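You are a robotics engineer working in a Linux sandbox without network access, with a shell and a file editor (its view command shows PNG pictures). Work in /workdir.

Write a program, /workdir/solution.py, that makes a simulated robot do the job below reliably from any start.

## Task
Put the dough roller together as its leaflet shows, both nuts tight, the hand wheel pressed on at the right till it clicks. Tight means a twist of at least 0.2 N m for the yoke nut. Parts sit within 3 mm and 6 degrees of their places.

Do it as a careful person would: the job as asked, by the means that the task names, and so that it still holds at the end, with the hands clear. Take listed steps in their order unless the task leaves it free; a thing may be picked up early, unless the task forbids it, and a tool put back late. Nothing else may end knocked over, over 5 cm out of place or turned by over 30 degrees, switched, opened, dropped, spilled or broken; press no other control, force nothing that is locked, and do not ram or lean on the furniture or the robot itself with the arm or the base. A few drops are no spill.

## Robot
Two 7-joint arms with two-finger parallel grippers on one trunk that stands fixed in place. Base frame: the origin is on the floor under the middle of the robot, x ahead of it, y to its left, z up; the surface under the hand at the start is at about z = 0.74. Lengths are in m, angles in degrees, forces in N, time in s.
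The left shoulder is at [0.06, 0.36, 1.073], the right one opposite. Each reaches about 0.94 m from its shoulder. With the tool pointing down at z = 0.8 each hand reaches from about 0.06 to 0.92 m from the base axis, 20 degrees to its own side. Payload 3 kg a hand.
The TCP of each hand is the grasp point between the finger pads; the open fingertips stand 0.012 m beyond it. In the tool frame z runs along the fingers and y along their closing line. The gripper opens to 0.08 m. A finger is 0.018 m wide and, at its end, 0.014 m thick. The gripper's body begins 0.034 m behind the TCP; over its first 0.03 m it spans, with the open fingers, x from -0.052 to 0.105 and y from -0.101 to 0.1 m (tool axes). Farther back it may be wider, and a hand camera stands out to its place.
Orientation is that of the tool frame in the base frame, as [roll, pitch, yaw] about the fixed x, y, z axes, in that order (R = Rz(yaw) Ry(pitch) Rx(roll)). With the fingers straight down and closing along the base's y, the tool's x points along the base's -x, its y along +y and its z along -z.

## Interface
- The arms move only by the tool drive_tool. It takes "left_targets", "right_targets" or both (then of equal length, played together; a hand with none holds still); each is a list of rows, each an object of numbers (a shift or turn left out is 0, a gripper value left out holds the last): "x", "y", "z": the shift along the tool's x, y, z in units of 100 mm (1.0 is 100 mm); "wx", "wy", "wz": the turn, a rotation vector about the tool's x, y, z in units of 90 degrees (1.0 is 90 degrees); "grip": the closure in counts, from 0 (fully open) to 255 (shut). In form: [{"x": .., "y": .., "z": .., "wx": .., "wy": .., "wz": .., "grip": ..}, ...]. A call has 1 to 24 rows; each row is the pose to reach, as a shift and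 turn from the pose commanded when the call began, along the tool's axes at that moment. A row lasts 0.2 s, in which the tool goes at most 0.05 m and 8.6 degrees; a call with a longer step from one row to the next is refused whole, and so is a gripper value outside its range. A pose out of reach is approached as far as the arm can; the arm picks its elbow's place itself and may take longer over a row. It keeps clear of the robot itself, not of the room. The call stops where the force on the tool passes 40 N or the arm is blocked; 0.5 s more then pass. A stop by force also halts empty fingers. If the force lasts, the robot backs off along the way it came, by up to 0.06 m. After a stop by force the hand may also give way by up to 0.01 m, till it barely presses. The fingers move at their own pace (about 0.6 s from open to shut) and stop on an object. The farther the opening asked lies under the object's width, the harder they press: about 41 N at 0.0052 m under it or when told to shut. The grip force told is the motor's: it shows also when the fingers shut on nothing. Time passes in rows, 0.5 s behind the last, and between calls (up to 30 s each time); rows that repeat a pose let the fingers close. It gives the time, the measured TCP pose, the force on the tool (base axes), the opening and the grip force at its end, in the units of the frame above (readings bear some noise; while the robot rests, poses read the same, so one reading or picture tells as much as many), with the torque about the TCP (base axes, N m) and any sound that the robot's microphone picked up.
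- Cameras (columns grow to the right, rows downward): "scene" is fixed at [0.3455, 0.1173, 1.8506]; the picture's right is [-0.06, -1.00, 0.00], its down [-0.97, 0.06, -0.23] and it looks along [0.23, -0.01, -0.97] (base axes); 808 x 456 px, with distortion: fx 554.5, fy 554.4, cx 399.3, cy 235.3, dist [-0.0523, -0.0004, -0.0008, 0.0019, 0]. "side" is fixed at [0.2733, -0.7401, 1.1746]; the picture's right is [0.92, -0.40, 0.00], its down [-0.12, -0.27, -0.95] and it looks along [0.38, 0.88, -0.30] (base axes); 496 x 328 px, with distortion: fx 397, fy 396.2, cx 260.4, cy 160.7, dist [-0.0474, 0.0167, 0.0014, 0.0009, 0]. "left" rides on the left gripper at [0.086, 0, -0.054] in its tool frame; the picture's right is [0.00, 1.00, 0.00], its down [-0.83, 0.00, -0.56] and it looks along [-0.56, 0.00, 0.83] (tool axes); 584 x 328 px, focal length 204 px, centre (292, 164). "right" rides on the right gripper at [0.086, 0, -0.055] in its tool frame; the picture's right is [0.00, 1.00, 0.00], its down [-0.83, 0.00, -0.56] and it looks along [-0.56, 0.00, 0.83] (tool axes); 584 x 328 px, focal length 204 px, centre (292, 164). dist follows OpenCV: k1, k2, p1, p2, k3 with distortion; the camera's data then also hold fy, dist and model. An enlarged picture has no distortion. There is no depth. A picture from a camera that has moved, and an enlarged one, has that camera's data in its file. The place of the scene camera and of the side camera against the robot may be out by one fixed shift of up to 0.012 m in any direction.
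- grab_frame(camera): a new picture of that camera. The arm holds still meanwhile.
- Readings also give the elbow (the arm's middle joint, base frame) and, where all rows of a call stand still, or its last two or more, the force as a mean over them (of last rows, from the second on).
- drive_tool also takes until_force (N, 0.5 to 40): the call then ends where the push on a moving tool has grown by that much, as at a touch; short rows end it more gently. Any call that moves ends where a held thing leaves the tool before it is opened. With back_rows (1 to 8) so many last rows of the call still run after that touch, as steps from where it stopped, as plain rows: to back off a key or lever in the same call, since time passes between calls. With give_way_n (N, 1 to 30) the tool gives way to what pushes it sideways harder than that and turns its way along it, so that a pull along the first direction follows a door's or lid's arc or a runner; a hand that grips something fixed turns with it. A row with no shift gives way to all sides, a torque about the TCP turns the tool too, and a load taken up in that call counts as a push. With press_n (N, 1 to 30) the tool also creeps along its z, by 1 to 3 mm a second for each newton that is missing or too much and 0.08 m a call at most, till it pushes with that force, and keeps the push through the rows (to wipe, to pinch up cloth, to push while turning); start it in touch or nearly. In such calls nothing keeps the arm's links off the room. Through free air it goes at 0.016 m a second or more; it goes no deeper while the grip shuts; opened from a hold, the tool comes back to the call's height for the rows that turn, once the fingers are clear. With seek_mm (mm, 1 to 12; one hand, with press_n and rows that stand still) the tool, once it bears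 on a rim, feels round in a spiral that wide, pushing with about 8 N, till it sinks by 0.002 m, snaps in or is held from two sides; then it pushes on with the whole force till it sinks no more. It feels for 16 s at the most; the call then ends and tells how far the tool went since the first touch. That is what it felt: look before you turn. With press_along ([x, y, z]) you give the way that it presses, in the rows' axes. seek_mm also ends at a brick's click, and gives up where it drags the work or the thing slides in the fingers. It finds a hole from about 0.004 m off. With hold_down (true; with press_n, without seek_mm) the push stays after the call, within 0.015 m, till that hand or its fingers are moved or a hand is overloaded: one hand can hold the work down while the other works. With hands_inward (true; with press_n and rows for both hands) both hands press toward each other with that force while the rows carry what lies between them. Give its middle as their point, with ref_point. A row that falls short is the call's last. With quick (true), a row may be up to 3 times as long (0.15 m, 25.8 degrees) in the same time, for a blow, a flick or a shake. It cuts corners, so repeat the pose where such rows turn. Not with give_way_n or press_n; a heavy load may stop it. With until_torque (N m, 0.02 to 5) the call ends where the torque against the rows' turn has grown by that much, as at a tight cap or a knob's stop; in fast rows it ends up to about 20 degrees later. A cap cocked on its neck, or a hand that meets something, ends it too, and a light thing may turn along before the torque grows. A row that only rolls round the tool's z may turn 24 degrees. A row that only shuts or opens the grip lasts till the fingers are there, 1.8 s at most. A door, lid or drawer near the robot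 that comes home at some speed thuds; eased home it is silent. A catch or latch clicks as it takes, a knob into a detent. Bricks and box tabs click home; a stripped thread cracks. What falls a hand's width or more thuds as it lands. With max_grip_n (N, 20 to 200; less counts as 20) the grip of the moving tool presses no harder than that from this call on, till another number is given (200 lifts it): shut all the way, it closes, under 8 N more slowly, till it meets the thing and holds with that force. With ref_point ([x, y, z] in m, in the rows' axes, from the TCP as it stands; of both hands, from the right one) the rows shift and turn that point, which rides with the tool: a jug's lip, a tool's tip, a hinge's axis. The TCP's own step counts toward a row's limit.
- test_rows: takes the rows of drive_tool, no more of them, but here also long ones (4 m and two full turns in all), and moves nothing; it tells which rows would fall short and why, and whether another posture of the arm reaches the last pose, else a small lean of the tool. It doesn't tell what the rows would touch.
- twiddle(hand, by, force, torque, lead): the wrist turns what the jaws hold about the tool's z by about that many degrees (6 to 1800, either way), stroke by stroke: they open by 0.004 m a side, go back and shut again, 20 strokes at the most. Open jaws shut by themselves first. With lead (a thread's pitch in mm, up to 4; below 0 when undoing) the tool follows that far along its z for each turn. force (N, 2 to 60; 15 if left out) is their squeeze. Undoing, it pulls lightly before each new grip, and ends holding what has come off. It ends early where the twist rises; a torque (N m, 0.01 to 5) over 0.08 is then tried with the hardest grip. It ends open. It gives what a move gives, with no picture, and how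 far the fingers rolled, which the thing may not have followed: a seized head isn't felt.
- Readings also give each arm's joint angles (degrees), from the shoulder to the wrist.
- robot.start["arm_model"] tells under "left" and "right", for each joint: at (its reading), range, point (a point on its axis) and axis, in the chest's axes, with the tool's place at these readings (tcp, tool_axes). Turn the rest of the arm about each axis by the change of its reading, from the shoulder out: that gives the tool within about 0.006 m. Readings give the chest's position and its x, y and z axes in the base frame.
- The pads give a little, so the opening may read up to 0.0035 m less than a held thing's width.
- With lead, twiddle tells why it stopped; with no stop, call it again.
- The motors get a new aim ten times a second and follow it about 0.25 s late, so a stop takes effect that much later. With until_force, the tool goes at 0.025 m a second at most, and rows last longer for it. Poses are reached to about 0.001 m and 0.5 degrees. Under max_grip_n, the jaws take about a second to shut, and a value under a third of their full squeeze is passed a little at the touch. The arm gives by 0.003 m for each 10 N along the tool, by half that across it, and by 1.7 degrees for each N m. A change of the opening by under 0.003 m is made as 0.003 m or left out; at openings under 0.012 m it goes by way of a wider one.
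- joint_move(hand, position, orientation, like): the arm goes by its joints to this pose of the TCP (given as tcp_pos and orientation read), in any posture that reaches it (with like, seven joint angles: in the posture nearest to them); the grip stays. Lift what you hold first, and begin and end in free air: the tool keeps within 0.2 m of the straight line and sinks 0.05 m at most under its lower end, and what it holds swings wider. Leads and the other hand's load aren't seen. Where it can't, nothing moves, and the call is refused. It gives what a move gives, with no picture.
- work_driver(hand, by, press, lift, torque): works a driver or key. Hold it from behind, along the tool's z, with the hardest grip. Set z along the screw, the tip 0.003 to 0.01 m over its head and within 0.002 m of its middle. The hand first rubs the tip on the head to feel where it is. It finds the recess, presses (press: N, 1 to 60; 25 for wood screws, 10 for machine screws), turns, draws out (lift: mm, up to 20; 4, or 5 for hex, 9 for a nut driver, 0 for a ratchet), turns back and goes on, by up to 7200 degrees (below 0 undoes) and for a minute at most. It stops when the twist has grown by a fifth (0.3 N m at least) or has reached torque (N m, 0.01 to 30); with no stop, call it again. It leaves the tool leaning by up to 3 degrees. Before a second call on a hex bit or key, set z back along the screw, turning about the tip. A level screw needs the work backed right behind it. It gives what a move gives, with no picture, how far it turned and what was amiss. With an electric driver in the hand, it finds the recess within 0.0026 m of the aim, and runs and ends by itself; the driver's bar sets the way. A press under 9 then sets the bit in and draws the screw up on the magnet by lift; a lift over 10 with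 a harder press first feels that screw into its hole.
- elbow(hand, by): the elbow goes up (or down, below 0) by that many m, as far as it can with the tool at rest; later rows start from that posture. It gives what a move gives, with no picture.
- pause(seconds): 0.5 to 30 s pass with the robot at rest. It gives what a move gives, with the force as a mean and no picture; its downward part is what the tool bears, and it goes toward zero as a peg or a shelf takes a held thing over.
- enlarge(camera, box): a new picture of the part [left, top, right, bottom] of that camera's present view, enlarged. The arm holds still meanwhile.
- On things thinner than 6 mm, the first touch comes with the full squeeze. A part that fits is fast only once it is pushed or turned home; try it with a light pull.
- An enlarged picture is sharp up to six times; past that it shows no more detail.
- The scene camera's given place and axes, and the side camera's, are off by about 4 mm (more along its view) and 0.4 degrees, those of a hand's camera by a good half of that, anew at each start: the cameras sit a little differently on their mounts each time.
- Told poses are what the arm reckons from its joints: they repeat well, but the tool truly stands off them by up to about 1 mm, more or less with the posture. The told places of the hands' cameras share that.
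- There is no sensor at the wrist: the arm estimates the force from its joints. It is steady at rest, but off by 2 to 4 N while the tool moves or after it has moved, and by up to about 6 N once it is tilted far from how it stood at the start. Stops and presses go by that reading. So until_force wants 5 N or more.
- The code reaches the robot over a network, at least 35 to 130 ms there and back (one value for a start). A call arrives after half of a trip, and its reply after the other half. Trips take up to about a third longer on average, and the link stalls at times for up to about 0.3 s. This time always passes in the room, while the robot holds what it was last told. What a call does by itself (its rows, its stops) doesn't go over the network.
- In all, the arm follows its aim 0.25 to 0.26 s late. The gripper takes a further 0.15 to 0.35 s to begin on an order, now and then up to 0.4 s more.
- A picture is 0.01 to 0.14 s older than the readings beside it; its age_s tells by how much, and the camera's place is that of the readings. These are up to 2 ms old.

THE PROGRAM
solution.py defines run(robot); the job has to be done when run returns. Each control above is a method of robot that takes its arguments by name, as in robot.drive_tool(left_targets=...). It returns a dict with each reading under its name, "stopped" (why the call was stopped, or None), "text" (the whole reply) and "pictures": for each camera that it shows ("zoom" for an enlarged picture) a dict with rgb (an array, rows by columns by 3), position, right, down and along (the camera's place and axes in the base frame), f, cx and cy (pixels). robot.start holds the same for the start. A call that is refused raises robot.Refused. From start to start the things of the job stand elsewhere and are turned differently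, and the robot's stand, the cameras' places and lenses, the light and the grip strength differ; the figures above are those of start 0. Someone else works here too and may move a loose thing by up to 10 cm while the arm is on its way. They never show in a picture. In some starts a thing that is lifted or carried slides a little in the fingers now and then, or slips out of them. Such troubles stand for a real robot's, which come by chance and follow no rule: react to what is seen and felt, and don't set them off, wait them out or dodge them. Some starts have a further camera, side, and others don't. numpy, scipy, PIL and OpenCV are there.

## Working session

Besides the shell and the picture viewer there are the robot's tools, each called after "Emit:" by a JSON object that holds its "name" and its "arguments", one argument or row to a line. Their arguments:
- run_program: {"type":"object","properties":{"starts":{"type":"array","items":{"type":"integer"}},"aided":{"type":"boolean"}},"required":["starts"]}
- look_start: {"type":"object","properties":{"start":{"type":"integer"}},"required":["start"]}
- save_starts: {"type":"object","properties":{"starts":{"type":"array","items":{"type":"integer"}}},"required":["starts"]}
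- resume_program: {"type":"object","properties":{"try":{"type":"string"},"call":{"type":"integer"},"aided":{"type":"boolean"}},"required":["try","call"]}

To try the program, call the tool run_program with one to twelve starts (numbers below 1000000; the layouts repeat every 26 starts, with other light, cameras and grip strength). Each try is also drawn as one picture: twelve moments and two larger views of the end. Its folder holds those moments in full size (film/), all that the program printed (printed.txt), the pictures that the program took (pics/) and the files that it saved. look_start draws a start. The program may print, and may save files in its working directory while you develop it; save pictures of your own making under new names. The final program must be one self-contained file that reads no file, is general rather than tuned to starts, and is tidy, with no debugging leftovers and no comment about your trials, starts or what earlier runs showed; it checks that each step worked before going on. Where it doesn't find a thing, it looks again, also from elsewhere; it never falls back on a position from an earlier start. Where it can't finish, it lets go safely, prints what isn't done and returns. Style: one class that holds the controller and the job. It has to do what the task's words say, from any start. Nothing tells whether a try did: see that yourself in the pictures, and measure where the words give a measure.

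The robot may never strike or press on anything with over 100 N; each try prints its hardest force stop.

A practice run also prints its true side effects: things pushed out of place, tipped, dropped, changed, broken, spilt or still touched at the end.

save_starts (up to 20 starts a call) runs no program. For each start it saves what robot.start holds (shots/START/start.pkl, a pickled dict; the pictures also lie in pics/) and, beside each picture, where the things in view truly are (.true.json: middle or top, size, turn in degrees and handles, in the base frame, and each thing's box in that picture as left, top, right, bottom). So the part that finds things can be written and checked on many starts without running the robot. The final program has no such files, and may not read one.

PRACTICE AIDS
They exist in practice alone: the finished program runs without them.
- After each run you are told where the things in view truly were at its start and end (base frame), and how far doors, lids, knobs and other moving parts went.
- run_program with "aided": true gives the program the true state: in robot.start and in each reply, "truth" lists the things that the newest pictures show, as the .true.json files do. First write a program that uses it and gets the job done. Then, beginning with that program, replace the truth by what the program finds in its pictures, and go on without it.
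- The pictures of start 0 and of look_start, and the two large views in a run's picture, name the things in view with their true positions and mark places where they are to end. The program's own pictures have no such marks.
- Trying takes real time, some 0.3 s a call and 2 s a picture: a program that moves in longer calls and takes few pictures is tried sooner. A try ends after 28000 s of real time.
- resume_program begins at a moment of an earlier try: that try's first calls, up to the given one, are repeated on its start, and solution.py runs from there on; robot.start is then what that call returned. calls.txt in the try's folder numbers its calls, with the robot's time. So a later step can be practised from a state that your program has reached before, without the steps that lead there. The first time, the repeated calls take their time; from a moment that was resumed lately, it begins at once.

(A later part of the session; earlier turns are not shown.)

```bash
cd /workdir && cat src/f2_find.py src/f3_plan.py
```

```text
    # -- finding things

    def calibrate(self, arm):
        """Find how a hand's camera sits on its mount, from the finger pads in its picture."""
        for backdrop in (None, *arm.perches[::3]):
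            if backdrop is not None:
                self.travel(arm, backdrop)
            tool, pads = self.tool(arm), kind("pads", pad_shape(self.width(arm)))
            picture = self.picture(arm, tool[:3, 3], 60)
            told, picture.fingers, sightings = picture.view, (), []
            for offset in product((-4, 0, 4), (-4, 0, 4), (-8, -4, 0, 4, 8)):
                picture.view = told @ shift(*offset)
                fit([picture], pads.shape, tool, np.zeros((6, 6)), (), (4, 2, 1, 0.5), (4, 4, 6, 0, 0, 0.3))
                sightings.append(Record(**vars(sighting([picture], pads, tool)), view=picture.view))
            best = max(sightings, key=lambda seen: seen.evidence)
            if best.share > (0.5 if backdrop is None else 0.35):
                arm.trim = inv(tool @ arm.mount) @ best.view
                return
        raise RuntimeError(f"the {arm.name} hand's camera does not show the fingers")

    def find_board(self):
        """The board's known size also tells how far off the scene camera is."""
        middle = self.board[:3, 3]
        for camera in self.outlooks(middle, 460):
            picture = self.picture(camera)
            told = picture.view
            guess = scan(picture, BOARD.shape, [self.board @ turn(Z, yaw) for yaw in range(-200, 20, 2)], 300, 6)[0][1]
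            where = fit([picture], BOARD.shape, guess, np.diag((20, 20, 0, 0, 0, 3)), (), (20, 10, 5, 3),
                        np.multiply((0, 0, 12, 0.4, 0.4, 0), camera is self.scene))
            if sighting([picture], BOARD, where).share > 0.35:
                camera.trim = camera.trim @ inv(told) @ picture.view
                self.board = self.frame = where @ turn(Z, 0 if where[:2, 1] @ where[:2, 3] > 0 else 180)
                self.field = list(product(range(-420, 421, 60), range(-180, 221, 50), [0]))
                self.leaflet = LEAFLET_ZONE, self.board @ shift(0, BOARD_SIZE[1] / 2 + 5, -BOARD_SIZE[2])
                return
        raise RuntimeError("the board with the parts was not found")

    def find_leaflet(self):
        """The leaflet is only in the way; while it is not found, the hands keep off all its ground."""
        guesses = [self.leaflet[1] @ shift(y=30) @ turn(Z, yaw) for yaw in range(-12, 13)]
        board = [(BOARD.shape, self.board)]
        for camera in self.outlooks(apply(self.board, (0, 130, 50))):
            picture = self.picture(camera, apply(self.board, (0, 260, 100)), 320)
            matches = scan(picture, LEAFLET.shape, guesses, 110, 3, board)
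            seen = refit([picture], LEAFLET, distinct(matches, 3, 15, 4), (10, 0, 0, 2), board, (8, 4, 3))
            if seen.share > 0.2 and (inv(self.leaflet[1]) @ seen.where)[1, 3] > -5:
                self.leaflet = leaflet_shape(8), seen.where
                return

    def find_frame(self):
        """Find the frame where it was, or else anywhere on the board."""
        for camera in self.outlooks(self.frame[:3, 3]):
            picture = self.picture(camera, self.frame[:3, 3], 260)
            guesses = [self.frame @ turn(Z, yaw) for yaw in range(0, 180, 4)]
            match = scan(picture, FRAME.shape, guesses, 220, 3, [self.leaflet])[0]
            seen = likeliest([self.measure_frame(camera, guess) for guess in distinct([match, (0, self.frame)], 2, 15, 4)])
            if seen.share > 0.3:
                self.frame = seen.where
                return
        raise RuntimeError("the frame was not found")

    def measure_frame(self, camera, guess):
        """Fit the frame, with what is already on it, near a guessed pose."""
        picture = self.picture(camera, apply(guess, (0, 0, 60)), 150)
        slack = (4, 0 if camera is self.scene else 2, 0, 3)
        sightings = []
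        for flip in HALF_TURN:
            guesses = [guess @ flip @ turn(Z, yaw) for yaw in range(-4, 5, 2)]
            rough = scan(picture, FRAME.shape, guesses, 25, 1.5)[0][1]
            seated = [(item.kind.shape, rough @ item.seat) for item in self.parts if item.seat is not None]
            sightings.append(refit([picture], FRAME, [rough], slack, seated, (4, 2, 1, 0.8)))
        fitted = any(item.seat is not None for item in self.parts)
        return min(sightings, key=lambda seen: gap(seen.where, self.frame)[1]) if fitted else likeliest(sightings)

    def align_scene(self):
        """Correct the scene camera by where a hand's camera sees the frame."""
        for arm in islice(self.viewpoints(apply(self.frame, (0, 0, 65)), 270), 4):
            before, close = self.frame, self.measure_frame(arm, self.frame)
            self.find_frame()
            if close.share > 0.4 and np.less(gap(before, self.frame), (2, 1)).all() and gap(before, close.where)[1] < 3:
                change = close.where @ inv(self.frame)
                self.scene.trim = inv(self.scene.mount) @ change @ self.scene.mount @ self.scene.trim
                self.frame, self.board = close.where, change @ self.board
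                self.leaflet = self.leaflet[0], change @ self.leaflet[1]
                return
        raise RuntimeError("no hand's camera could see the frame")

    def level_at(self, place):
        """The height of what a part lying there rests on."""
        if (abs(apply(inv(self.frame), place)[:2]) < BASE_CORNER[:2]).all():
            return self.frame[2, 3] + BASE_CORNER[2]
        local = apply(inv(self.board), place)
        if any((abs(local - RACKS[roller.name]) < (20, 8, 8)).all() for roller in (DRIVE, PRESSURE)):
            return self.board[2, 3] + 2
        return self.board[2, 3] - (0 if (abs(local[:2]) < BOARD_SIZE[:2] / 2 + 2).all() else BOARD_SIZE[2])

    def missing(self, what):
        return len(what.seats) - sum(item.kind is what for item in self.parts)

    def leads(self, what, pictures, places, reach):
        """Yield rough poses in which a part of this kind may be, the likeliest first."""
        if what.name in RACKS:
            yield self.board @ pose(RACKS[what.name])
        known = [(TOWERS, self.frame), (CHOCKS, self.board), self.leaflet, *self.bodies()[1:]]
        grain, matches = max(1.5, what.shape.radius / 30), []
        for picture, place in zip(pictures, places):
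            if what.shape.radius < 30:
                matches += busy_spots(picture, place + Z * 15, reach, known)
            else:
                matches += scan(picture, what.shape, lyings(what, place, place[2], grain), reach, grain, known)
        yield from distinct(sorted(matches, key=lambda match: -match[0]), 10, 20, 360)

    def search(self, camera, places, reach):
        """Look round these places for the parts that are missing, the large ones first."""
        pictures = [self.picture(camera, place, reach + 60) for place in places]
        for what in filter(self.missing, BY_SIZE):
            sightings = []
            for rough in self.leads(what, pictures, places, reach):
                picture = self.picture(camera, rough[:3, 3], what.shape.radius + 30)
                seen = recognise(picture, what, rough, self.level_at, self.sight_blocks())
                if convincing(picture, seen) and not self.spoken_for(seen, sightings):
                    sightings.append(seen)
                if sum(seen.share > 0.45 or seen.evidence > 60 for seen in sightings) == self.missing(what):
                    break
            sightings.sort(key=lambda seen: -seen.share)
            self.parts += [part(what, seen.where) for seen in sightings[:self.missing(what)]]

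    def spoken_for(self, seen, sightings):
        """Whether a place is taken by another part, or was found empty from close by."""
        place = seen.where[:3, 3]
        bodies = [*self.bodies()[1:], *((other.kind.shape, other.where) for other in sightings)]
        return (any(touches(body, apply(inv(where), [place]), 3) for body, where in bodies)
                or any(what is seen.kind and norm(place - spot) < 5 for what, spot in self.mirages))

    def find_parts(self):
        """Search the board and the table round it, with the hands' cameras too if need be."""
        places = apply(self.board, list(product(range(-375, 376, 250), (-95, 140), [0])))
        self.clear_view()
        self.search(self.scene, places, 175)
        for place in places:
            if not any(map(self.missing, STEPS)):
                return
            for arm in islice(self.viewpoints(place, 330), 1):
                self.search(arm, [place], 160)

    # -- planning

    def pick_costs(self, grasps, where, ground):
        """For each arm the cost of each grasp on a part lying so, and the openings to come with."""
        tools = where @ grasps.tools
        strains = np.array([strain(arm, tools, ground) for arm in self.arms])
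        costs, openings = np.full(len(tools), np.inf), np.zeros(len(tools))
        for index in np.flatnonzero(np.isfinite(strains).any(0)):
            width = grasps.widths[index]
            for room, penalty in ((16, 0), (10, 0.5), (6, 1.5)):
                if costs[index] > penalty:
                    cost = penalty + crowding(ground, hand_way(tools[index], width, room))[0]
                    costs[index], openings[index] = min((costs[index], openings[index]), (cost, width + room))
        return strains + costs + grasps.costs, openings

    def placings(self, what, grasps, targets, costs, ground):
        """The ways to bring a part to a target, the easiest first; `costs` are by arm and grasp.

        A target holds poses of the part that differ only in place and heading, with their costs.
        """
        table = [np.empty((0, 5))]
        for number, target in enumerate(targets):
            suited = (lowest(target.poses[0] @ grasps.tools) > self.board[2, 3] + 1) & (grasps.fits | (target.seat is None))
            for side, arm in enumerate(self.arms):
                usable = np.flatnonzero(np.isfinite(costs[side]) & suited)
                usable = usable[np.argsort(costs[side, usable])[:max(40, 60000 // len(target.poses))]]
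                total = (target.costs[:, None] + costs[side, usable]
                         + strain(arm, target.poses[:, None] @ grasps.tools[usable], ground))
                spots, columns = np.nonzero(np.isfinite(total))
                table.append(np.c_[total[spots, columns], np.tile((number, side), (len(spots), 1)), spots, usable[columns]])
        table = np.vstack(table)

        def surcharge(row):
            number, side, spot, index = table[row, 1:].astype(int)
            target, grasp, width = targets[number], grasps.tools[index], grasps.widths[index]
            arm, goal, seating = self.arms[side], target.poses[spot], target.seat is not None
            run_up = (0, 10, 20, 30) if seating and what is WHEEL else (0,)
            points = np.vstack([hand_way(goal @ shift(x) @ grasp, width, RELEASE) for x in run_up])
            cost, lift = crowding(ground, points, what.fall * seating)
            if np.isfinite(cost) and not arm.holds and touches(what.shape, apply(grasp, hand_points(width + 4)), 1.0):
                cost = np.inf
            glancing = max(0, (goal @ grasp @ arm.mount)[2, 2] + 0.7) * 12 * seating
            return cost + glancing, Record(arm=arm, grasps=grasps, index=index, grasp=grasp, width=width,
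                                           lift=lift, goal=goal, seat=target.seat)

        for cost, _, move in ranked(table[:, 0], surcharge):
            move.cost = cost
            yield move

    def moves(self, item, grasps, targets, ground, count):
        """Some different ways to take a part from where it lies to a target, the easiest first."""
        costs, openings = self.pick_costs(grasps, item.where, ground)
        moves = list(islice(varied(self.placings(item.kind, grasps, targets, costs, ground)), count))
        for move in moves:
            move.item, move.opening = item, openings[move.index]
        return moves

    def seat_targets(self, what):
        taken = [item.seat[:3, 3] for item in self.parts if item.kind is what and item.seat is not None]
        return [Record(poses=np.array([self.frame @ seat @ alike]), costs=np.zeros(1), seat=seat @ alike)
                for seat in what.seats if all(norm(seat[:3, 3] - place) > 10 for place in taken)
                for alike in what.alike]

    def board_targets(self, what, rests, ground, avoid=0, berth=0):
        """Free spots on the board, at a cost that tells how easily the part goes on from there."""
        spots = apply(self.board, [(x, y, 0) for x in range(-340, 341, 40) for y in range(-135, 136, 30)])
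        disc = np.vstack([arc((0, 0, 0), 2, share, spacing=0.1)[:, :3] for share in np.linspace(0.1, 1, 10)])
        spots = [spot for spot in spots if norm(spot - avoid) > berth]
        places = np.array([pose(spot) @ turn(Z, yaw) for spot in spots for yaw in range(0, 360, 30)])
        room = np.repeat([-np.minimum(clearances(ground, spot + disc * 110)[-1] + 30, 0).mean() / 10 for spot in spots], 12)
        free = np.tile(what.grasps.costs, (2, 1))
        finishes = islice(self.placings(what, what.grasps, self.seat_targets(what), free, ground), 150)
        finishes = {(move.arm.name, move.index): move for move in reversed(list(finishes))}.values()
        targets = []
        for rest in rests:
            flat = resting(what.shape, rest, (0, 0), 0)
            footprint = apply(flat, skin([what.shape.bounds + [[-8], [8]]], 9)) * (1, 1, 0)
            fits = np.array([abs(clearances(ground, apply(place, footprint))).max() < 2 for place in places])
            lying = places[fits] @ flat
            onward = [15 + misturn(what, rest) / 6 + norm(lying[:, :3, 3] - self.frame[:3, 3], axis=1) / 200]
            onward += [move.cost + strain(move.arm, lying @ move.grasp, ground) for move in finishes if lowest(flat @ move.grasp) > 1]
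            targets += [Record(poses=places[fits] @ resting(what.shape, tilt @ rest, (0, 0), 0), seat=None,
                               costs=np.min(onward, axis=0) + room[fits] + cost) for tilt, cost in what.tilts if fits.any()]
        return targets

    def drag_targets(self, item, without):
        """Places along a roller's axis to which the way is free."""
        ground = height_map(self.board[:3, 3], self.board[2, 3], self.bodies(item, *without))
        points = np.vstack([arc((x, 0, 0), 0, 19 if abs(x) < 66 else 7, spacing=4)[:, :3] for x in range(-92, 113, 4)])
        points = points[points[:, 2] > -14]
        poses = [item.where @ shift(x) for way in (-1, 1) for x in takewhile(
            lambda x: headroom(ground, apply(item.where @ shift(x), points))[1] > 0, way * np.arange(15, 76, 15))]
        return [Record(poses=np.array([where]), costs=np.zeros(1), seat=None) for where in poses]

    def relay_targets(self, what, rests, ground):
        for rest in rests:
            key = what.name, rest.tobytes()
            if key not in ground.targets:
                ground.targets[key] = self.board_targets(what, [rest], ground)
        return [target for rest in rests for target in ground.targets[what.name, rest.tobytes()]]

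    def effort(self, item, ground):
        """How hard it is to get a part to its seat in one move or in two, else how far off it lies."""
        what = item.kind
        for move in self.moves(item, what.grasps, self.seat_targets(what), ground, 1):
            return move.cost
        targets = self.relay_targets(what, better_rests(item) or what.rests[:1], ground)
        remoteness = min(norm(item.where[:3, 3] - arm.shoulder) for arm in self.arms)
        return 25 + min((move.cost for move in self.moves(item, what.grasps, targets, ground, 1)), default=remoteness / 3)

    def relay_moves(self, item, without=()):
        """Yield moves that leave a part better placed, the surer kinds of move first."""
        what, ground = item.kind, self.ground(item, *without)
        effort, same = self.effort(item, ground), [rest_of(what, item.where)]
        ways = [(what.grasps, better_rests(item)), (what.grasps, same),
                (drag_grasps(what), None) if what.spin is X else (rough_grasps(what, item.where), same)]
        for grasps, rests in ways:
            if rests:
                moves = self.moves(item, grasps, self.relay_targets(what, rests, ground), ground, 6)
            else:
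                moves = [move for target in (self.drag_targets(item, without) if rests is None else ())
                         for move in self.moves(item, grasps, [target], ground, 2)]
            for move in moves:
                move.onward = self.effort(part(what, settled(what, move.goal, self.board[2, 3])), ground)
            moves = [move for move in moves if move.onward < effort - 3]
            yield from sorted(moves, key=lambda move: move.cost + move.onward / 2)

    def seat_moves(self, item, without=()):
        return self.moves(item, item.kind.grasps, self.seat_targets(item.kind), self.ground(item, *without), 8)

    def clearing_moves(self, item):
        """Yield moves that take a loose neighbour away where that frees a part."""
        place = item.where[:3, 3]
        others = [other for other in self.loose() if other is not item and other.kind is not WHEEL]
        others = sorted(others, key=lambda other: norm(other.where[:3, 3] - place) - other.kind.shape.radius)[:4]
        for group in chain(combinations(others, 1), combinations(others[:3], 2)):
            if any(map(self.workable, chain(self.seat_moves(item, group), self.relay_moves(item, group)))):
                other, ground = group[0], self.ground(group[0])
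                berth = max(170, norm(other.where[:3, 3] - place) + 50)
                targets = self.board_targets(other.kind, [rest_of(other.kind, other.where)], ground, place, berth)
                for grasps in (other.kind.grasps, rough_grasps(other.kind, other.where)):
                    yield from self.moves(other, grasps, targets, ground, 3)

    def shunned(self, arm, tool):
        """Whether the arm has already failed at much the same pose."""
        return any(other is arm and np.less(gap(tool, failed), (6, 12)).all() for other, failed in self.setbacks)

    def workable(self, move):
        """Ask the robot whether the arm really gets to the part and on to its goal."""
        arm = move.arm
        pick, place = move.item.where @ move.grasp, shift(z=move.lift) @ move.goal @ move.grasp
        if self.shunned(arm, pick) or self.shunned(arm, place):
            return False
        self.make_way(arm)
        ground, points = self.ground(), hand_points(move.opening)
        there = route(arm, arm.aim, backed_off(pick, HOVER), ground, points)
        onward = route(arm, pick, shift(z=50) @ place, ground, points) if move.grasps.lifts else [pick]
        return self.in_reach(arm, [*thinned(there, 10), pick, *thinned(onward, 12), place])

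    def plan(self, items):
        """The next move for one of the parts: to its seat if that is easy, else by way of the board."""
        direct = sorted(chain(*map(self.seat_moves, items)), key=lambda move: move.cost)
        easy = [move for move in direct if move.cost < 12 or move.item.kind is WHEEL]
        moves = chain(easy, *map(self.relay_moves, items), direct[len(easy):], *map(self.clearing_moves, items))
        return next(filter(self.workable, moves), None)

    def plan_held(self, move, attempt):
        """A new goal for a part in the hand: a seat once more, then the board, or else where it came from."""
        arm, item, what, ground = move.arm, move.item, move.item.kind, self.ground()
        if attempt or move.seat is None:
            self.setbacks.append((arm, shift(z=move.lift) @ move.goal @ move.grasp))
        grasps = grasp_set([(arm.grasp, arm.width + 0.7, 0, True)])
        costs = np.array([[0 if other is arm else np.inf] for other in self.arms])
        again = move.seat is not None and attempt < (3 if what is WHEEL else 1)
        spots = self.board_targets(what, what.rests, ground) if what is not WHEEL else []
        for spot in spots:
            spot.poses = shift(z=2) @ spot.poses
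        moves = chain(*(islice(self.placings(what, grasps, targets, costs, ground), 300)
                        for targets in (self.seat_targets(what) * again, spots)))
        changes = next((new for new in moves if not self.shunned(arm, shift(z=new.lift) @ new.goal @ new.grasp)),
                       Record(goal=item.where, seat=None))
        return Record(**{**vars(move), **vars(changes)})
```

```bash
cd /workdir && cat src/f4_work.py; cat devlog.py off.py lg.py
```

```text
    # -- handling

    def locate(self, camera, item):
        """Measure a part that is thought to lie in front of a camera; False if it is not there."""
        what, others = item.kind, self.sight_blocks(item)
        picture = self.picture(camera, item.where[:3, 3], what.shape.radius + 25)
        slack = (3, 0.7, 4, 4) if what is WHEEL else FLAT if lies_flat(what, item.where) else LOOSE
        if afar(picture, item.where):
            slack = PLANAR
        turned = [pose(item.where[:3, 3], (turn(Z, angle) @ item.where)[:3, :3]) for angle in (0, -8, 8)]
        matches = scan(picture, what.shape, turned, 12, max(0.9, what.shape.radius / 60))
        seen = refit([picture], what, [item.where, *distinct(matches, 3, 2.5)], slack, others)
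        unmoved = np.less(gap(seen.where, item.where), (4, 4)).all() and seen.share > 0.2 and seen.evidence > 30
        if unmoved and slack is PLANAR:
            return True
        seen = clearly_better(best_twin([picture], seen, slack, others), recognise(picture, what, item.where, self.level_at, others))
        if unmoved or convincing(picture, seen):
            item.where = seen.where
        return item.where is seen.where

    def forget(self, item):
        self.parts = [other for other in self.parts if other is not item]

    def review(self):
        """Look at everything again after something did not go as planned."""
        self.find_frame()
        for item in self.loose():
            if not self.locate(self.scene, item):
                self.forget(item)
        self.find_parts()
        self.mirages = []

    def inspect(self, what):
        """Look from close by at the loose parts of a kind for which no move was found."""
        self.setbacks = []
        for item in self.loose():
            for arm in islice(self.viewpoints(item.where[:3, 3], 250), item.kind is what):
                if not self.locate(arm, item):
                    self.forget(item)

    def take(self, move):
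        """Grasp a part from above and lift it; False if the fingers did not find it as they should."""
        arm, item = move.arm, move.item
        tool = item.where @ move.grasp
        self.drive(arm, [backed_off(tool, HOVER - 20)])
        if self.feel(arm, tool, 5) < 3:
            self.grip(arm, 0)
            if -2.5 - move.grasps.play < self.width(arm) - move.width < 1.5:
                arm.holds, arm.grasp, arm.width = item, inv(item.where) @ self.tool(arm), self.width(arm)
                arm.grasp = move.grasp @ pose((inv(move.grasp) @ arm.grasp)[:3, 3] * (1, 0, 1))
                if not move.grasps.lifts or self.feel(arm, shift(z=30) @ self.tool(arm), 5, 16) < 10:
                    return self.holding(arm)
                self.feel(arm, tool)
                arm.holds = None
            self.grip(arm, move.opening)
        self.drive(arm, [backed_off(self.tool(arm), HOVER)], 20)
        return False

    def holding(self, arm):
        """Whether the part is still between the fingers; one that slipped out is forgotten."""
        if arm.holds and self.width(arm) < 0.4 * arm.width:
            self.forget(arm.holds)
            arm.holds = None
        return bool(arm.holds)

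    def let_go(self, arm, opened=False):
        if not opened:
            self.grip(arm, self.width(arm) + RELEASE + 1)
        arm.holds = None
        self.drive(arm, [backed_off(self.tool(arm), HOVER)], 20)

    def set_down(self, move):
        """Lay the held part on the board, or drag it there."""
        arm, item = move.arm, move.item
        if not move.grasps.lifts:
            self.feel(arm, move.goal @ arm.grasp, 4, 20)
        elif not (self.travel(arm, shift(z=45) @ move.goal @ arm.grasp) and self.holding(arm)):
            return False
        else:
            self.sight_held(arm)
            if self.feel(arm, shift(z=-2) @ move.goal @ arm.grasp, 3, 7) > 12:
                return False
        if not self.holding(arm):
            return False
        item.where = settled(item.kind, self.tool(arm) @ inv(arm.grasp), self.board[2, 3])
        self.let_go(arm)
        return self.locate(arm, item)

    def sight_held(self, arm):
        """Measure the held part, which may have slid or swivelled between the pads; give the picture if it shows."""
        what, tool, others = arm.holds.kind, self.tool(arm), self.bodies()
        held, axes = tool @ inv(arm.grasp), tool[:3, [2, 0, 1]]
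        picture = self.picture(arm, held[:3, 3] - Z * 8, what.shape.radius + 18)
        slid = [tool @ shift(x, 0, z) @ turn(Y, angle) @ inv(arm.grasp)
                for x, z, angle in product((0, -5, 5), (0, 5, 10, -5), (0, -9, 9))]
        wobble = 2 if what is WHEEL else 0.4
        seen = clearly_better(refit([picture], what, [held], (0.7, 0.5, wobble, 1.5), others, axes=axes),
                              refit([picture], what, slid, (2, 0.5, 2 * wobble, 4), others, axes=axes))
        if seen.share > 0.2:
            arm.grasp = inv(seen.where) @ tool
            return picture
        return None

    def sight(self, arm):
        """Measure the held part and the frame in the same pictures; False if either does not show."""
        close = self.holding(arm) and self.sight_held(arm)
        held = arm.holds and (arm.holds.kind.shape, self.tool(arm) @ inv(arm.grasp))
        return bool(close) and self.follow_frame([close, self.picture(arm)], [*self.bodies()[1:], held])

    def follow_frame(self, pictures, others):
        """Fit the frame, which may have been nudged, in a hand camera's pictures; False if it is gone."""
        seen = refit(pictures, FRAME, [self.frame], (1.5, 0.7, 0.1, 0.3), others)
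        nudged = refit(pictures, FRAME, [self.frame], (5, 0.7, 0.1, 2.5), others, (10, 5, 3, 1.5, 0.8))
        if nudged.evidence > 50:
            seen = clearly_better(seen, nudged)
        if seen.share > 0.2 and seen.evidence > 10:
            self.frame = seen.where
        return seen.share > 0.2 or seen.evidence > -15

    def on_way(self, move, distance, offset=(0, 0, 0)):
        """The part's pose this far short of its seat."""
        return self.frame @ pose(move.item.kind.way * distance + offset) @ move.seat

    def insert(self, move):
        """Line the held part up with its guides and slide it in as far as it goes lightly."""
        arm, what = move.arm, move.item.kind
        clear = max(0, STUD_Z + 8 - height_range(what.shape, move.seat)[0])
        if not (self.travel(arm, shift(z=clear) @ self.on_way(move, 28 * (what is WHEEL)) @ arm.grasp) and self.sight(arm)):
            return False
        depth = move.lift or -1.0
        for offset in OFFSETS @ (Y, np.cross(what.way, Y)):
            if self.feel(arm, self.on_way(move, what.entry + 6) @ arm.grasp, 5) > 3 or not self.sight(arm):
                break
            self.drive(arm, [self.on_way(move, what.entry + 3, offset) @ arm.grasp])
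            left = self.feel(arm, self.on_way(move, max(depth, what.entry - 7), offset) @ arm.grasp, 2)
            if left < 3 and depth < what.entry - 7:
                left = self.feel(arm, self.on_way(move, depth, offset) @ arm.grasp, 3)
            short = (inv(self.frame @ move.seat) @ self.tool(arm) @ inv(arm.grasp))[:3, 3]
            if norm(short) < max(depth + 3, what.stop) and self.holding(arm) and (what is not NUT or self.start_thread(move)):
                return True
            self.drive(arm, [pose(self.frame[:3, :3] @ what.way * (what.entry + 6 - norm(short))) @ self.tool(arm)], 10)
        return False

    def nut_pose(self, arm):
        return self.tool(arm) @ inv(arm.grasp)

    def centre_nut(self, arm, height):
        """Aim the held nut upright at this height over the spot where the stud has put it."""
        attitude = turn(Z, heading((arm.aim @ inv(arm.grasp))[:2, 0]))
        self.drive(arm, [shift(*self.nut_pose(arm)[:2, 3], height) @ attitude @ arm.grasp], settle=False)

    def spin(self, arm, angle, **options):
        """Turn the hand clockwise about the axis of its nut; give the angle that it made."""
        nut = arm.aim @ inv(arm.grasp)
        self.drive(arm, [nut @ turn(Z, -angle * k / 8) @ arm.grasp for k in range(1, 9)], settle=False, **options)
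        return angle / 2 - wrap(heading((inv(nut) @ arm.aim @ inv(arm.grasp))[:2, 0]) + angle / 2)

    def stroke_for(self, move):
        """The angle at which the longest free stroke round a nut begins, and its length."""
        arm, ground, angles = move.arm, self.ground(move.item), np.arange(-330, 331, 6)
        nut = pose(self.on_way(move, 0)[:3, 3], self.nut_pose(arm)[:3, :3])
        tools = np.array([nut @ turn(Z, -angle) @ arm.grasp for angle in angles])
        rubs = [headroom(ground, apply(tool, PALM_SKIN))[1] < 1 for tool in tools]
        blocked = angles[np.isinf(strain(arm, tools, ground)) | rubs]
        first, last = blocked[blocked < 0].max(initial=-330), blocked[blocked > 0].min(initial=330)
        length = np.clip(last - first - 18, 40, STROKE)
        return (first + last - length) / 2, length

    def start_thread(self, move):
        """Turn a nut back and then forward on its stud, and try with a light pull whether the thread took."""
        arm, (back, stroke) = move.arm, self.stroke_for(move)
        self.centre_nut(arm, min(self.nut_pose(arm)[2, 3], self.on_way(move, THREAD_START)[2, 3]) - 1.5)
        turned = self.spin(arm, back) + self.spin(arm, stroke, until_torque=0.4)
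        height = self.nut_pose(arm)[2, 3]
        self.centre_nut(arm, height + 3.5)
        if self.nut_pose(arm)[2, 3] < height + 1.2:
            return True
        self.spin(arm, -turned)
        return False

    def screw(self, move):
        """Spin a nut down stroke by stroke till the twist holds up; the fingers end open.

        Friction in the wrist can end a stroke too, so an early stop has to come again and again.
        """
        arm, (back, stroke) = move.arm, self.stroke_for(move)
        top, bottom, lead, stops = self.nut_pose(arm)[2, 3], self.on_way(move, 0)[2, 3], 0, 0
        for _ in range(int(360 * (THREAD_START / PITCH + 2) / stroke) + 6):
            self.centre_nut(arm, max(top - lead, bottom))
            self.grip(arm, 40)
            overdue = lead > THREAD_START + 0.3
            if stops >= (2 if overdue else 5):
                return True
            self.spin(arm, back)
            self.grip(arm, 0)
            if abs(self.width(arm) - arm.width) > 2:
                break
            back = -self.spin(arm, stroke, until_torque=0.25 if overdue else 0.35)
            lead -= back * PITCH / 360
            stops = stops + 1 if "torque" in (self.reading["stopped"] or "") else 0
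        self.grip(arm, 40)
        return False

    def press(self, arm, most):
        """Push along the stub, a little harder each time, till the wheel clicks or so many N are reached."""
        way, rest = -self.frame[:3, 0], self.force(arm)
        for _ in range(24):
            if "snap" in self.sounds or (rest - self.force(arm)) @ way > most:
                break
            self.drive(arm, [pose(way * 1.3) @ arm.aim], settle=False)
        return "snap" in self.sounds

    def push_hub(self, item):
        """Press a wheel that hangs on the stub straight home with the shut fingertips."""
        ground, points = self.ground(), hand_points(0)
        out = max(0, apply(inv(self.frame @ WHEEL.seats[0]), item.where[:3, 3])[0])
        tools = self.frame @ WHEEL.seats[0] @ shift(out + RIM_X) @ hub_pushes()
        costs = [crowding(ground, apply(tool, points[points[:, 2] < -8]))[0] for tool in tools]
        costs = np.array([strain(arm, tools, ground) + costs for arm in self.arms])
        for side, index in np.transpose(np.unravel_index(costs.argsort(None)[:6], costs.shape)):
            arm, start = self.arms[side], pose(self.frame[:3, 0] * 7) @ tools[index]
            if np.isfinite(costs[side, index]) and self.travel(arm, backed_off(start, HOVER), 0):
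                if self.feel(arm, start, 5) < 3:
                    self.drive(arm, [pose(self.frame[:3, 0]) @ tools[index]], 3)
                    self.press(arm, 34)
                self.drive(arm, [start, backed_off(start, HOVER)], 15)
                break
        return "snap" in self.sounds

    def screw_again(self, move):
        arm, tool = move.arm, move.item.where @ move.grasp
        tight = self.travel(arm, backed_off(tool, HOVER), move.opening) and self.feel(arm, tool, 5) < 3 and self.screw(move)
        self.drive(arm, [backed_off(self.tool(arm), HOVER)], 20)
        return tight

    def check_seat(self, move):
        """How far from its seat a part that was let go is, in the frame's axes; None if it does not show."""
        item, what = move.item, move.item.kind
        for arm in chain([move.arm], islice(self.viewpoints(self.on_way(move, 0)[:3, 3], 220), 3)):
            picture = self.picture(arm, self.on_way(move, what.entry / 3)[:3, 3], what.shape.radius + 40)
            self.follow_frame([picture], [*self.bodies(item)[1:], (what.shape, self.on_way(move, 0))])
            guesses = [self.on_way(move, distance) for distance in np.arange(0, what.entry + 8, 3)]
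            seen = refit([picture], what, guesses, (1, 1, 1.5, 1.5), self.bodies(item))
            if what is WHEEL:
                seen = best_twin([picture], seen, (1, 1, 1.5, 1.5), self.bodies(item))
            item.where = seen.where
            miss = apply(inv(self.frame), seen.where[:3, 3]) - move.seat[:3, 3]
            if seen.share > 0.2 and norm(miss) < SEATED or seen.share > 0.3 and what.stop:
                return miss
        return miss if seen.share > 0.3 else None

    def fasten(self, move):
        """Finish with a part that is in its guides, let go of it, and check that it sits."""
        arm, item, what = move.arm, move.item, move.item.kind
        fast = self.screw(move) if what is NUT else self.press(arm, 20) if what is WHEEL else True
        self.let_go(arm, what is NUT)
        for _ in range(4):
            miss = self.check_seat(move)
            if miss is None:
                self.forget(item)
            elif fast and norm(miss) < SEATED + (what is WHEEL):
                item.seat = move.seat
            elif what.stop and norm(np.cross(miss, what.way)) < 3.5:
                fast = self.push_hub(item) if what is WHEEL else self.screw_again(move)
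                continue
            return item.seat is not None
        raise RuntimeError(f"the {what.name} does not go fast")

    def deliver(self, move):
        """Bring the held part to its goal; where that fails, look round and try another."""
        arm = move.arm
        for attempt in range(5):
            if move.seat is None and self.set_down(move):
                return True
            if move.seat is not None and self.insert(move):
                return self.fasten(move)
            if not self.holding(arm):
                return False
            self.review()
            move = self.plan_held(move, attempt)
        raise RuntimeError(f"the {arm.holds.kind.name} could not be put anywhere")

    def carry_out(self, move):
        """Look at a part from close by and make the move, unless it needs planning anew."""
        arm, item = move.arm, move.item
        planned = item.where @ move.grasp
        if not self.travel(arm, backed_off(planned, HOVER), move.opening):
            self.setbacks.append((arm, planned))
            return False
        if not self.locate(arm, item):
            self.forget(item)
            self.mirages.append((item.kind, item.where[:3, 3]))
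            self.setbacks.append((arm, planned))
            return False
        tool = item.where @ move.grasp
        way = hand_way(tool, move.width, move.opening - move.width)
        if np.greater(gap(planned, tool), (10, 12)).any() or headroom(self.ground(item), way)[0] < 0:
            return True
        if not self.take(move):
            self.setbacks.append((arm, tool))
            return False
        return self.deliver(move)

    # -- the leaflet's steps

    def to_do(self, what):
        return len(what.seats) - sum(item.kind is what and item.seat is not None for item in self.parts)

    def mount(self, what):
        """Put all parts of one kind on the frame."""
        dead_ends, self.sounds = 0, ""
        for _ in range(12 * len(what.seats)):
            move = self.plan([item for item in self.loose() if item.kind is what])
            dead_ends = 0 if move else dead_ends + 1
            if dead_ends > 3:
                break
            if not (move and self.carry_out(move)):
                self.review()
            if dead_ends > 1:
                self.inspect(what)
            if not self.to_do(what):
                return
        raise RuntimeError(f"a {what.name} could not be fitted")

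    def withdraw(self):
        """Lay down what is still held and take the hands away."""
        for arm in self.arms:
            if self.holding(arm):
                self.fly(arm, route(arm, self.tool(arm), arm.holds.where @ arm.grasp, self.ground(), self.carried(arm))[:-1])
                self.feel(arm, shift(z=-2) @ arm.holds.where @ arm.grasp)
                self.let_go(arm)
        self.make_way(None)

    def run(self):
        try:
            for arm in self.arms:
                self.calibrate(arm)
            self.find_board()
            self.find_leaflet()
            self.find_frame()
            self.align_scene()
            self.find_parts()
            for what in STEPS:
                self.mount(what)
        except (RuntimeError, self.robot.Refused) as trouble:
            print(f"Stopped: {trouble}. Not fitted:", ", ".join(f"{self.to_do(what)} x {what.name}" for what in filter(self.to_do, STEPS)))
        else:
            print("The dough roller is put together.")
        self.withdraw()


def run(robot):
    DoughRollerJob(robot).run()
import pickle, time, traceback, warnings
warnings.filterwarnings('ignore',message='Gimbal')
np.set_printoptions(precision=2,suppress=True,linewidth=220)
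_LOG=open('log.txt','w'); _N=[0]; _J=[None]; _D=[0]; _C=[0]
def log(*a): print(*a,file=_LOG); _LOG.flush()
def brief(T): return '(%.1f %.1f %.1f | %s)'%(*T[:3,3],' '.join('%.1f'%a for a in Rotation.from_matrix(T[:3,:3]).as_euler('xyz',degrees=True)))
def draw(pic,items,others=()):
    im=pic.rgb[...,::-1].copy()
    for k,(body,where) in enumerate(items):
        _,px,_,_=edge_pixels(pic,body,where,[*others,*pic.fingers])
        for u,v in px:
            if 0<=u<im.shape[1]-1 and 0<=v<im.shape[0]-1: im[int(round(v)),int(round(u))]=[(0,255,0),(255,255,0),(255,0,255)][k%3]
    return im
_refit=refit; QUIET=[0]; _STACK=['']
_SH={id(k.shape):k.name for k in [FRAME,*STEPS]}; _SH[id(CHOCKS)]='chocks'
def refit(pictures,what,guesses,slack,others=(),*a,**k):
    r=_refit(pictures,what,guesses,slack,others,*a,**k)
    if not QUIET[0] and _STACK[-1] not in('search','recognise'):
        _N[0]+=1; w=r.where
        log(' '*_D[0]+'  fit%03d p%d %s %.2f/%.0f %s d'%(_N[0],getattr(pictures[0],'n',0),what.name,r.share,r.evidence,brief(w)),step_of(inv(guesses[0])@w),'n%d'%len(guesses))
        pickle.dump(dict(pics=[getattr(p,'n',0) for p in pictures],what=what.name,guesses=guesses,slack=slack,others=[(_SH.get(id(b)),T) for b,T in others],where=w),open('fit%03d.pkl'%_N[0],'wb'))
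    return r
_recognise=recognise
def recognise(picture,what,rough,level_at,others):
    _STACK.append('recognise'); r=_recognise(picture,what,rough,level_at,others); _STACK.pop()
    if not QUIET[0]:
        _N[0]+=1; log(' '*_D[0]+'  rec%03d p%d %s %.2f/%.0f %s'%(_N[0],getattr(picture,'n',0),what.name,r.share,r.evidence,brief(r.where)))
        pickle.dump(dict(pics=[getattr(picture,'n',0)],what=what.name,guesses=[rough],slack=FLAT,others=[(_SH.get(id(b)),T) for b,T in others],where=r.where),open('fit%03d.pkl'%_N[0],'wb'))
    return r
_picture=DoughRollerJob.picture
def _p(self,camera,*a,**k):
    p=_picture(self,camera,*a,**k); p.n=_C[0]
    if not QUIET[0]: pickle.dump(dict(png=cv2.imencode('.jpg',p.rgb,[cv2.IMWRITE_JPEG_QUALITY,95])[1],view=p.view,f=p.f,centre=p.centre,hand=None if camera is self.scene else (self.width(camera),self.tool(camera))),open('p%04d.pkl'%p.n,'wb'))
    return p
DoughRollerJob.picture=_p
def _short(x):
    if isinstance(x,np.ndarray): return brief(x) if x.shape==(4,4) else str(x)
    if isinstance(x,Record):
        if hasattr(x,'goal'): return '<move %s %s cost %.1f lift %.1f w %.0f/%.0f grasp %s to %s>'%(x.item.kind.name,x.arm.name,x.cost,x.lift,x.width,getattr(x,'opening',0),brief(x.grasp),brief(x.goal) if x.seat is None else 'S'+brief(x.seat))
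        if hasattr(x,'kind'): return '<%s %s>'%(x.kind.name,brief(x.where))
        return getattr(x,'name','rec')
    if isinstance(x,(list,tuple)): return '['+', '.join(map(_short,x[:3]))+(' ..%d'%len(x) if len(x)>3 else '')+']'
    return '%.2f'%x if isinstance(x,float) else str(x)
EVENTS=[]
def _trace(name,entry=True,args=True):
    f=getattr(DoughRollerJob,name)
    def g(self,*a,**k):
        _J[0]=self
        if name=='plan' and not QUIET[0]: dump(self,'state%04d.pkl'%_C[0])
        if entry: log(' '*_D[0]+'> %s #%d t%.0f'%(name,_C[0],self.reading['time']),*(map(_short,a) if args else ()))
        _D[0]+=1; t=time.process_time(); _STACK.append(name)
        try: r=f(self,*a,**k)
        finally: _D[0]-=1; _STACK.pop()
        if r is False or name=='review' or (name=='plan' and r is None): EVENTS.append('%s#%d'%(name,_C[0]))
        if (entry and r is not True and r is not None) or r is False or name=='plan': log(' '*_D[0]+'< %s'%name,'FAILED' if r is False else _short(r),'cpu %.1f'%(time.process_time()-t),*([] if entry else map(_short,a)))
        return r
    setattr(DoughRollerJob,name,g)
_call=DoughRollerJob.call
def _logged(self,control,**k):
    _C[0]+=1; r=_call(self,control,**k)
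    extra=[l for l in r['text'].split('\n') if l and not l.startswith(('stops so far','hardest press','left_','right_','chest','time','left joints','right joints','every row','stopped'))] if control not in('enlarge','grab_frame') else []
    h=k.get('hand') or ('left' if 'left_targets' in k else 'right')
    if extra or r.get('stopped'): log(' '*_D[0]+'  !',_C[0],control,h,(r.get('stopped') or '')[:110],' / '.join(extra)[:200])
    if control in('drive_tool','pause') and (len(k)>1 or _STACK[-1] in('screw','start_thread') or control!='drive_tool' or 'grip' in k[h+'_targets'][0] or _STACK[-1]=='press'):
        log(' '*_D[0]+'  .',_C[0],k.get('until_force',''),brief(tool_of(r,h)),'F',r[h+'_wrist_force'],'T',r[h+'_torque'],'w %.1f'%(r[h+'_width']*1000),k.get('until_torque',''),*([np.round(r[h+'_joint angles']).astype(int)] if _STACK[-1] in('screw','start_thread') else []))
    return r
DoughRollerJob.call=_logged
for _n in 'calibrate find_board find_leaflet find_frame align_scene find_parts plan plan_held locate review withdraw'.split(): _trace(_n)
for _n in 'take insert sight start_thread screw press push_hub check_seat set_down search'.split(): _trace(_n,True,False)
for _n in 'travel'.split(): _trace(_n,False)
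_feel=DoughRollerJob.feel
def _f(self,arm,goal,*a,**k):
    r=_feel(self,arm,goal,*a,**k); log(' '*_D[0]+'  feel left %.1f'%r,self.frame[:3,:3].T@(goal-self.tool(arm))[:3,3],wrist_check(self,arm)); return r
START=[None]
def wrist_check(job,arm):
    st=START[0]; m=st['arm_model'][arm.name]; T=SAME; c=np.array(st['chest position'])*1000
    for k,(p,a,q0,q1) in enumerate(zip(m['point'],m['axis'],m['at'],job.reading[arm.name+'_joint angles'])):
        p=np.array(p)*1000+c
        if k==5: W,A=apply(T,p),T[:3,:3]@a
        T=T@pose(p)@turn(a,q1-q0)@pose(-p)
    P=posture(arm,job.tool(arm)); d=unit(P.balls[3]-P.balls[0]); A=A*np.sign(A@d)
    return 'wrist err %s %s bend %.0f str %.0f'%((W-15*A-P.balls[0]).round(),(W+90*A-P.balls[3]).round(),P.bend,P.stretch)+' Q %s %s'%(arm.name,job.reading[arm.name+'_joint angles'])
DoughRollerJob.feel=_f
def dump(job,name):
    pickle.dump(dict(board=job.board,frame=job.frame,leaflet=job.leaflet,scene=job.scene.trim,field=job.field,parts=[(p.kind.name,p.where,p.seat) for p in job.parts],arms=[(a.trim,a.grasp,None if a.holds is None else [p is a.holds for p in job.parts].index(True)) for a in job.arms],call=_C[0]),open(name,'wb'))
def load(job,path):
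    d=pickle.load(open(path,'rb')); K={k.name:k for k in STEPS}
    job.board,job.frame,job.leaflet=d['board'],d['frame'],d['leaflet']; job.parts=[Record(kind=K[n],where=w,seat=s) for n,w,s in d['parts']]
    for a,(t,g,h) in zip(job.arms,d['arms']): a.trim,a.grasp,a.holds=t,g,None if h is None else job.parts[h]
    _C[0]=d['call']; job.scene.trim=d.get('scene',SAME); job.field=d.get('field',job.field)
def resume(robot,folder,call):
    START[0]=pickle.load(open(folder+'/start.pkl','rb')); job=DoughRollerJob(Record(start=START[0])); job.robot=robot; load(job,folder+'/state%04d.pkl'%call)
    job.call('pause',seconds=0.5)
    for a in job.arms: a.aim=job.tool(a)
    return job
def run(robot):
    pickle.dump({k:v for k,v in robot.start.items() if k!='truth'},open('start.pkl','wb'))
    START[0]=robot.start; job=DoughRollerJob(robot); t=time.time()
    try: job.run()
    except Exception: log(traceback.format_exc()); print(traceback.format_exc()[-600:])
    print('calls',_C[0],'sim %.0f real %.0f cpu %.0f'%(job.reading['time'],time.time()-t,time.process_time()),' '.join(EVENTS[:25]))
import glob,pickle,time,json,sys,os
for _f in sorted(glob.glob('/workdir/src/[a-e]*_*.py')): exec(compile(open(_f).read(),_f,'exec'))
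exec(compile(''.join(open(f).read() for f in sorted(glob.glob('/workdir/src/f*.py'))),'job','exec'))
os.makedirs('/workdir/tmp',exist_ok=True); _cwd=os.getcwd(); os.chdir('/workdir/tmp')
exec(open('/workdir/devlog.py').read()); os.chdir(_cwd); QUIET[0]=1
sys.path.insert(0,'/workdir')
from mont import mont
KN={'roller frame':FRAME,'bronze bearing':BEARING,'drive roller':DRIVE,'blue spacer':SPACER,'pressure roller':PRESSURE,'roller yoke':YOKE,'yoke nut':NUT,'dough chute':CHUTE,'hand wheel':WHEEL}
K={k.name:k for k in [FRAME,*STEPS,LEAFLET]}
def job_for(s,state=None):
    job=DoughRollerJob(Record(start=pickle.load(open(f'/workdir/shots/{s}/start.pkl','rb'))))
    job.in_reach=lambda *a:True
    if state: load(job,state)
    return job
def folder(run): return glob.glob('/workdir/runs/%s'%run if 'start' in run else '/workdir/runs/%s_*'%run)[0]
def job_at(run,call):
    job=DoughRollerJob(Record(start=pickle.load(open(folder(run)+'/start.pkl','rb')))); job.in_reach=lambda *a:True; job.make_way=lambda a:None
    load(job,folder(run)+'/state%04d.pkl'%call); return job
def pic(run,n):
    p=pickle.load(open(folder(run)+'/p%04d.pkl'%n,'rb')); rgb=cv2.imdecode(p['png'],1); h=p['hand']
    return Record(rgb=rgb,view=p['view'],f=p['f'],centre=p['centre'],fingers=[] if h is None else [(finger_shape(h[0]),h[1]),(HOUSING,h[1])],slopes=slopes(rgb),n=n)
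def fitrec(run,n):
    d=pickle.load(open(folder(run)+'/fit%03d.pkl'%n,'rb'))
    return Record(pics=[pic(run,k) for k in d['pics']],what=K[d['what']],guesses=d['guesses'],slack=d['slack'],others=[(CHOCKS if n=='chocks' else K[n].shape,T) for n,T in d['others'] if n],where=d['where'])
short=_short
import sys,glob,re
# lg.py RUN : condensed log
f=glob.glob('/workdir/runs/%s*/log.txt'%sys.argv[1])[0]; L=open(f).read().split('\n')
out=[];ctx=[]
for i,l in enumerate(L):
    s=l.strip(); d=len(l)-len(l.lstrip())
    if s.startswith('< plan'): out.append('\n'+re.sub(r'grasp \(.*?\) ','',s[7:])[:75]+' #'+last)
    elif s.startswith('> plan'): last=re.search(r'#(\d+)',s).group(1)
    elif 'FAILED' in s or s.startswith('> review'): out.append('**'+s[2:22]+'**')
    elif s.startswith('!') and 'changed by as much' not in s and not re.search(r'(left|right)  (stops so|hardest)',s): out.append('!'+s[2:120])
    elif s.startswith('feel left'): out.append('f'+s.split()[2])
    elif s.startswith('>'):
        n=s.split()[1]
        if n in('locate','sight','check_seat') and 'scene' not in s:
            F=[]
            for m in L[i+1:]:
                if not m.strip().startswith(('fit','rec')): break
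                F.append(re.search(r' (\S+/\S+) ',m).group(1)); lastm=m
            if n=='locate': out.append('L'+F[1])
            elif n=='sight': out.append('S'+F[0]+('|'+F[1] if abs(float(F[1].split('/')[1])-float(F[0].split('/')[1]))>5 else '')+',F'+F[2].split('/')[0])
            elif F: out.append('C'+F[-1]+lastm[lastm.index(' d [')+2:][:19]+']')
print(' '.join(out))
```

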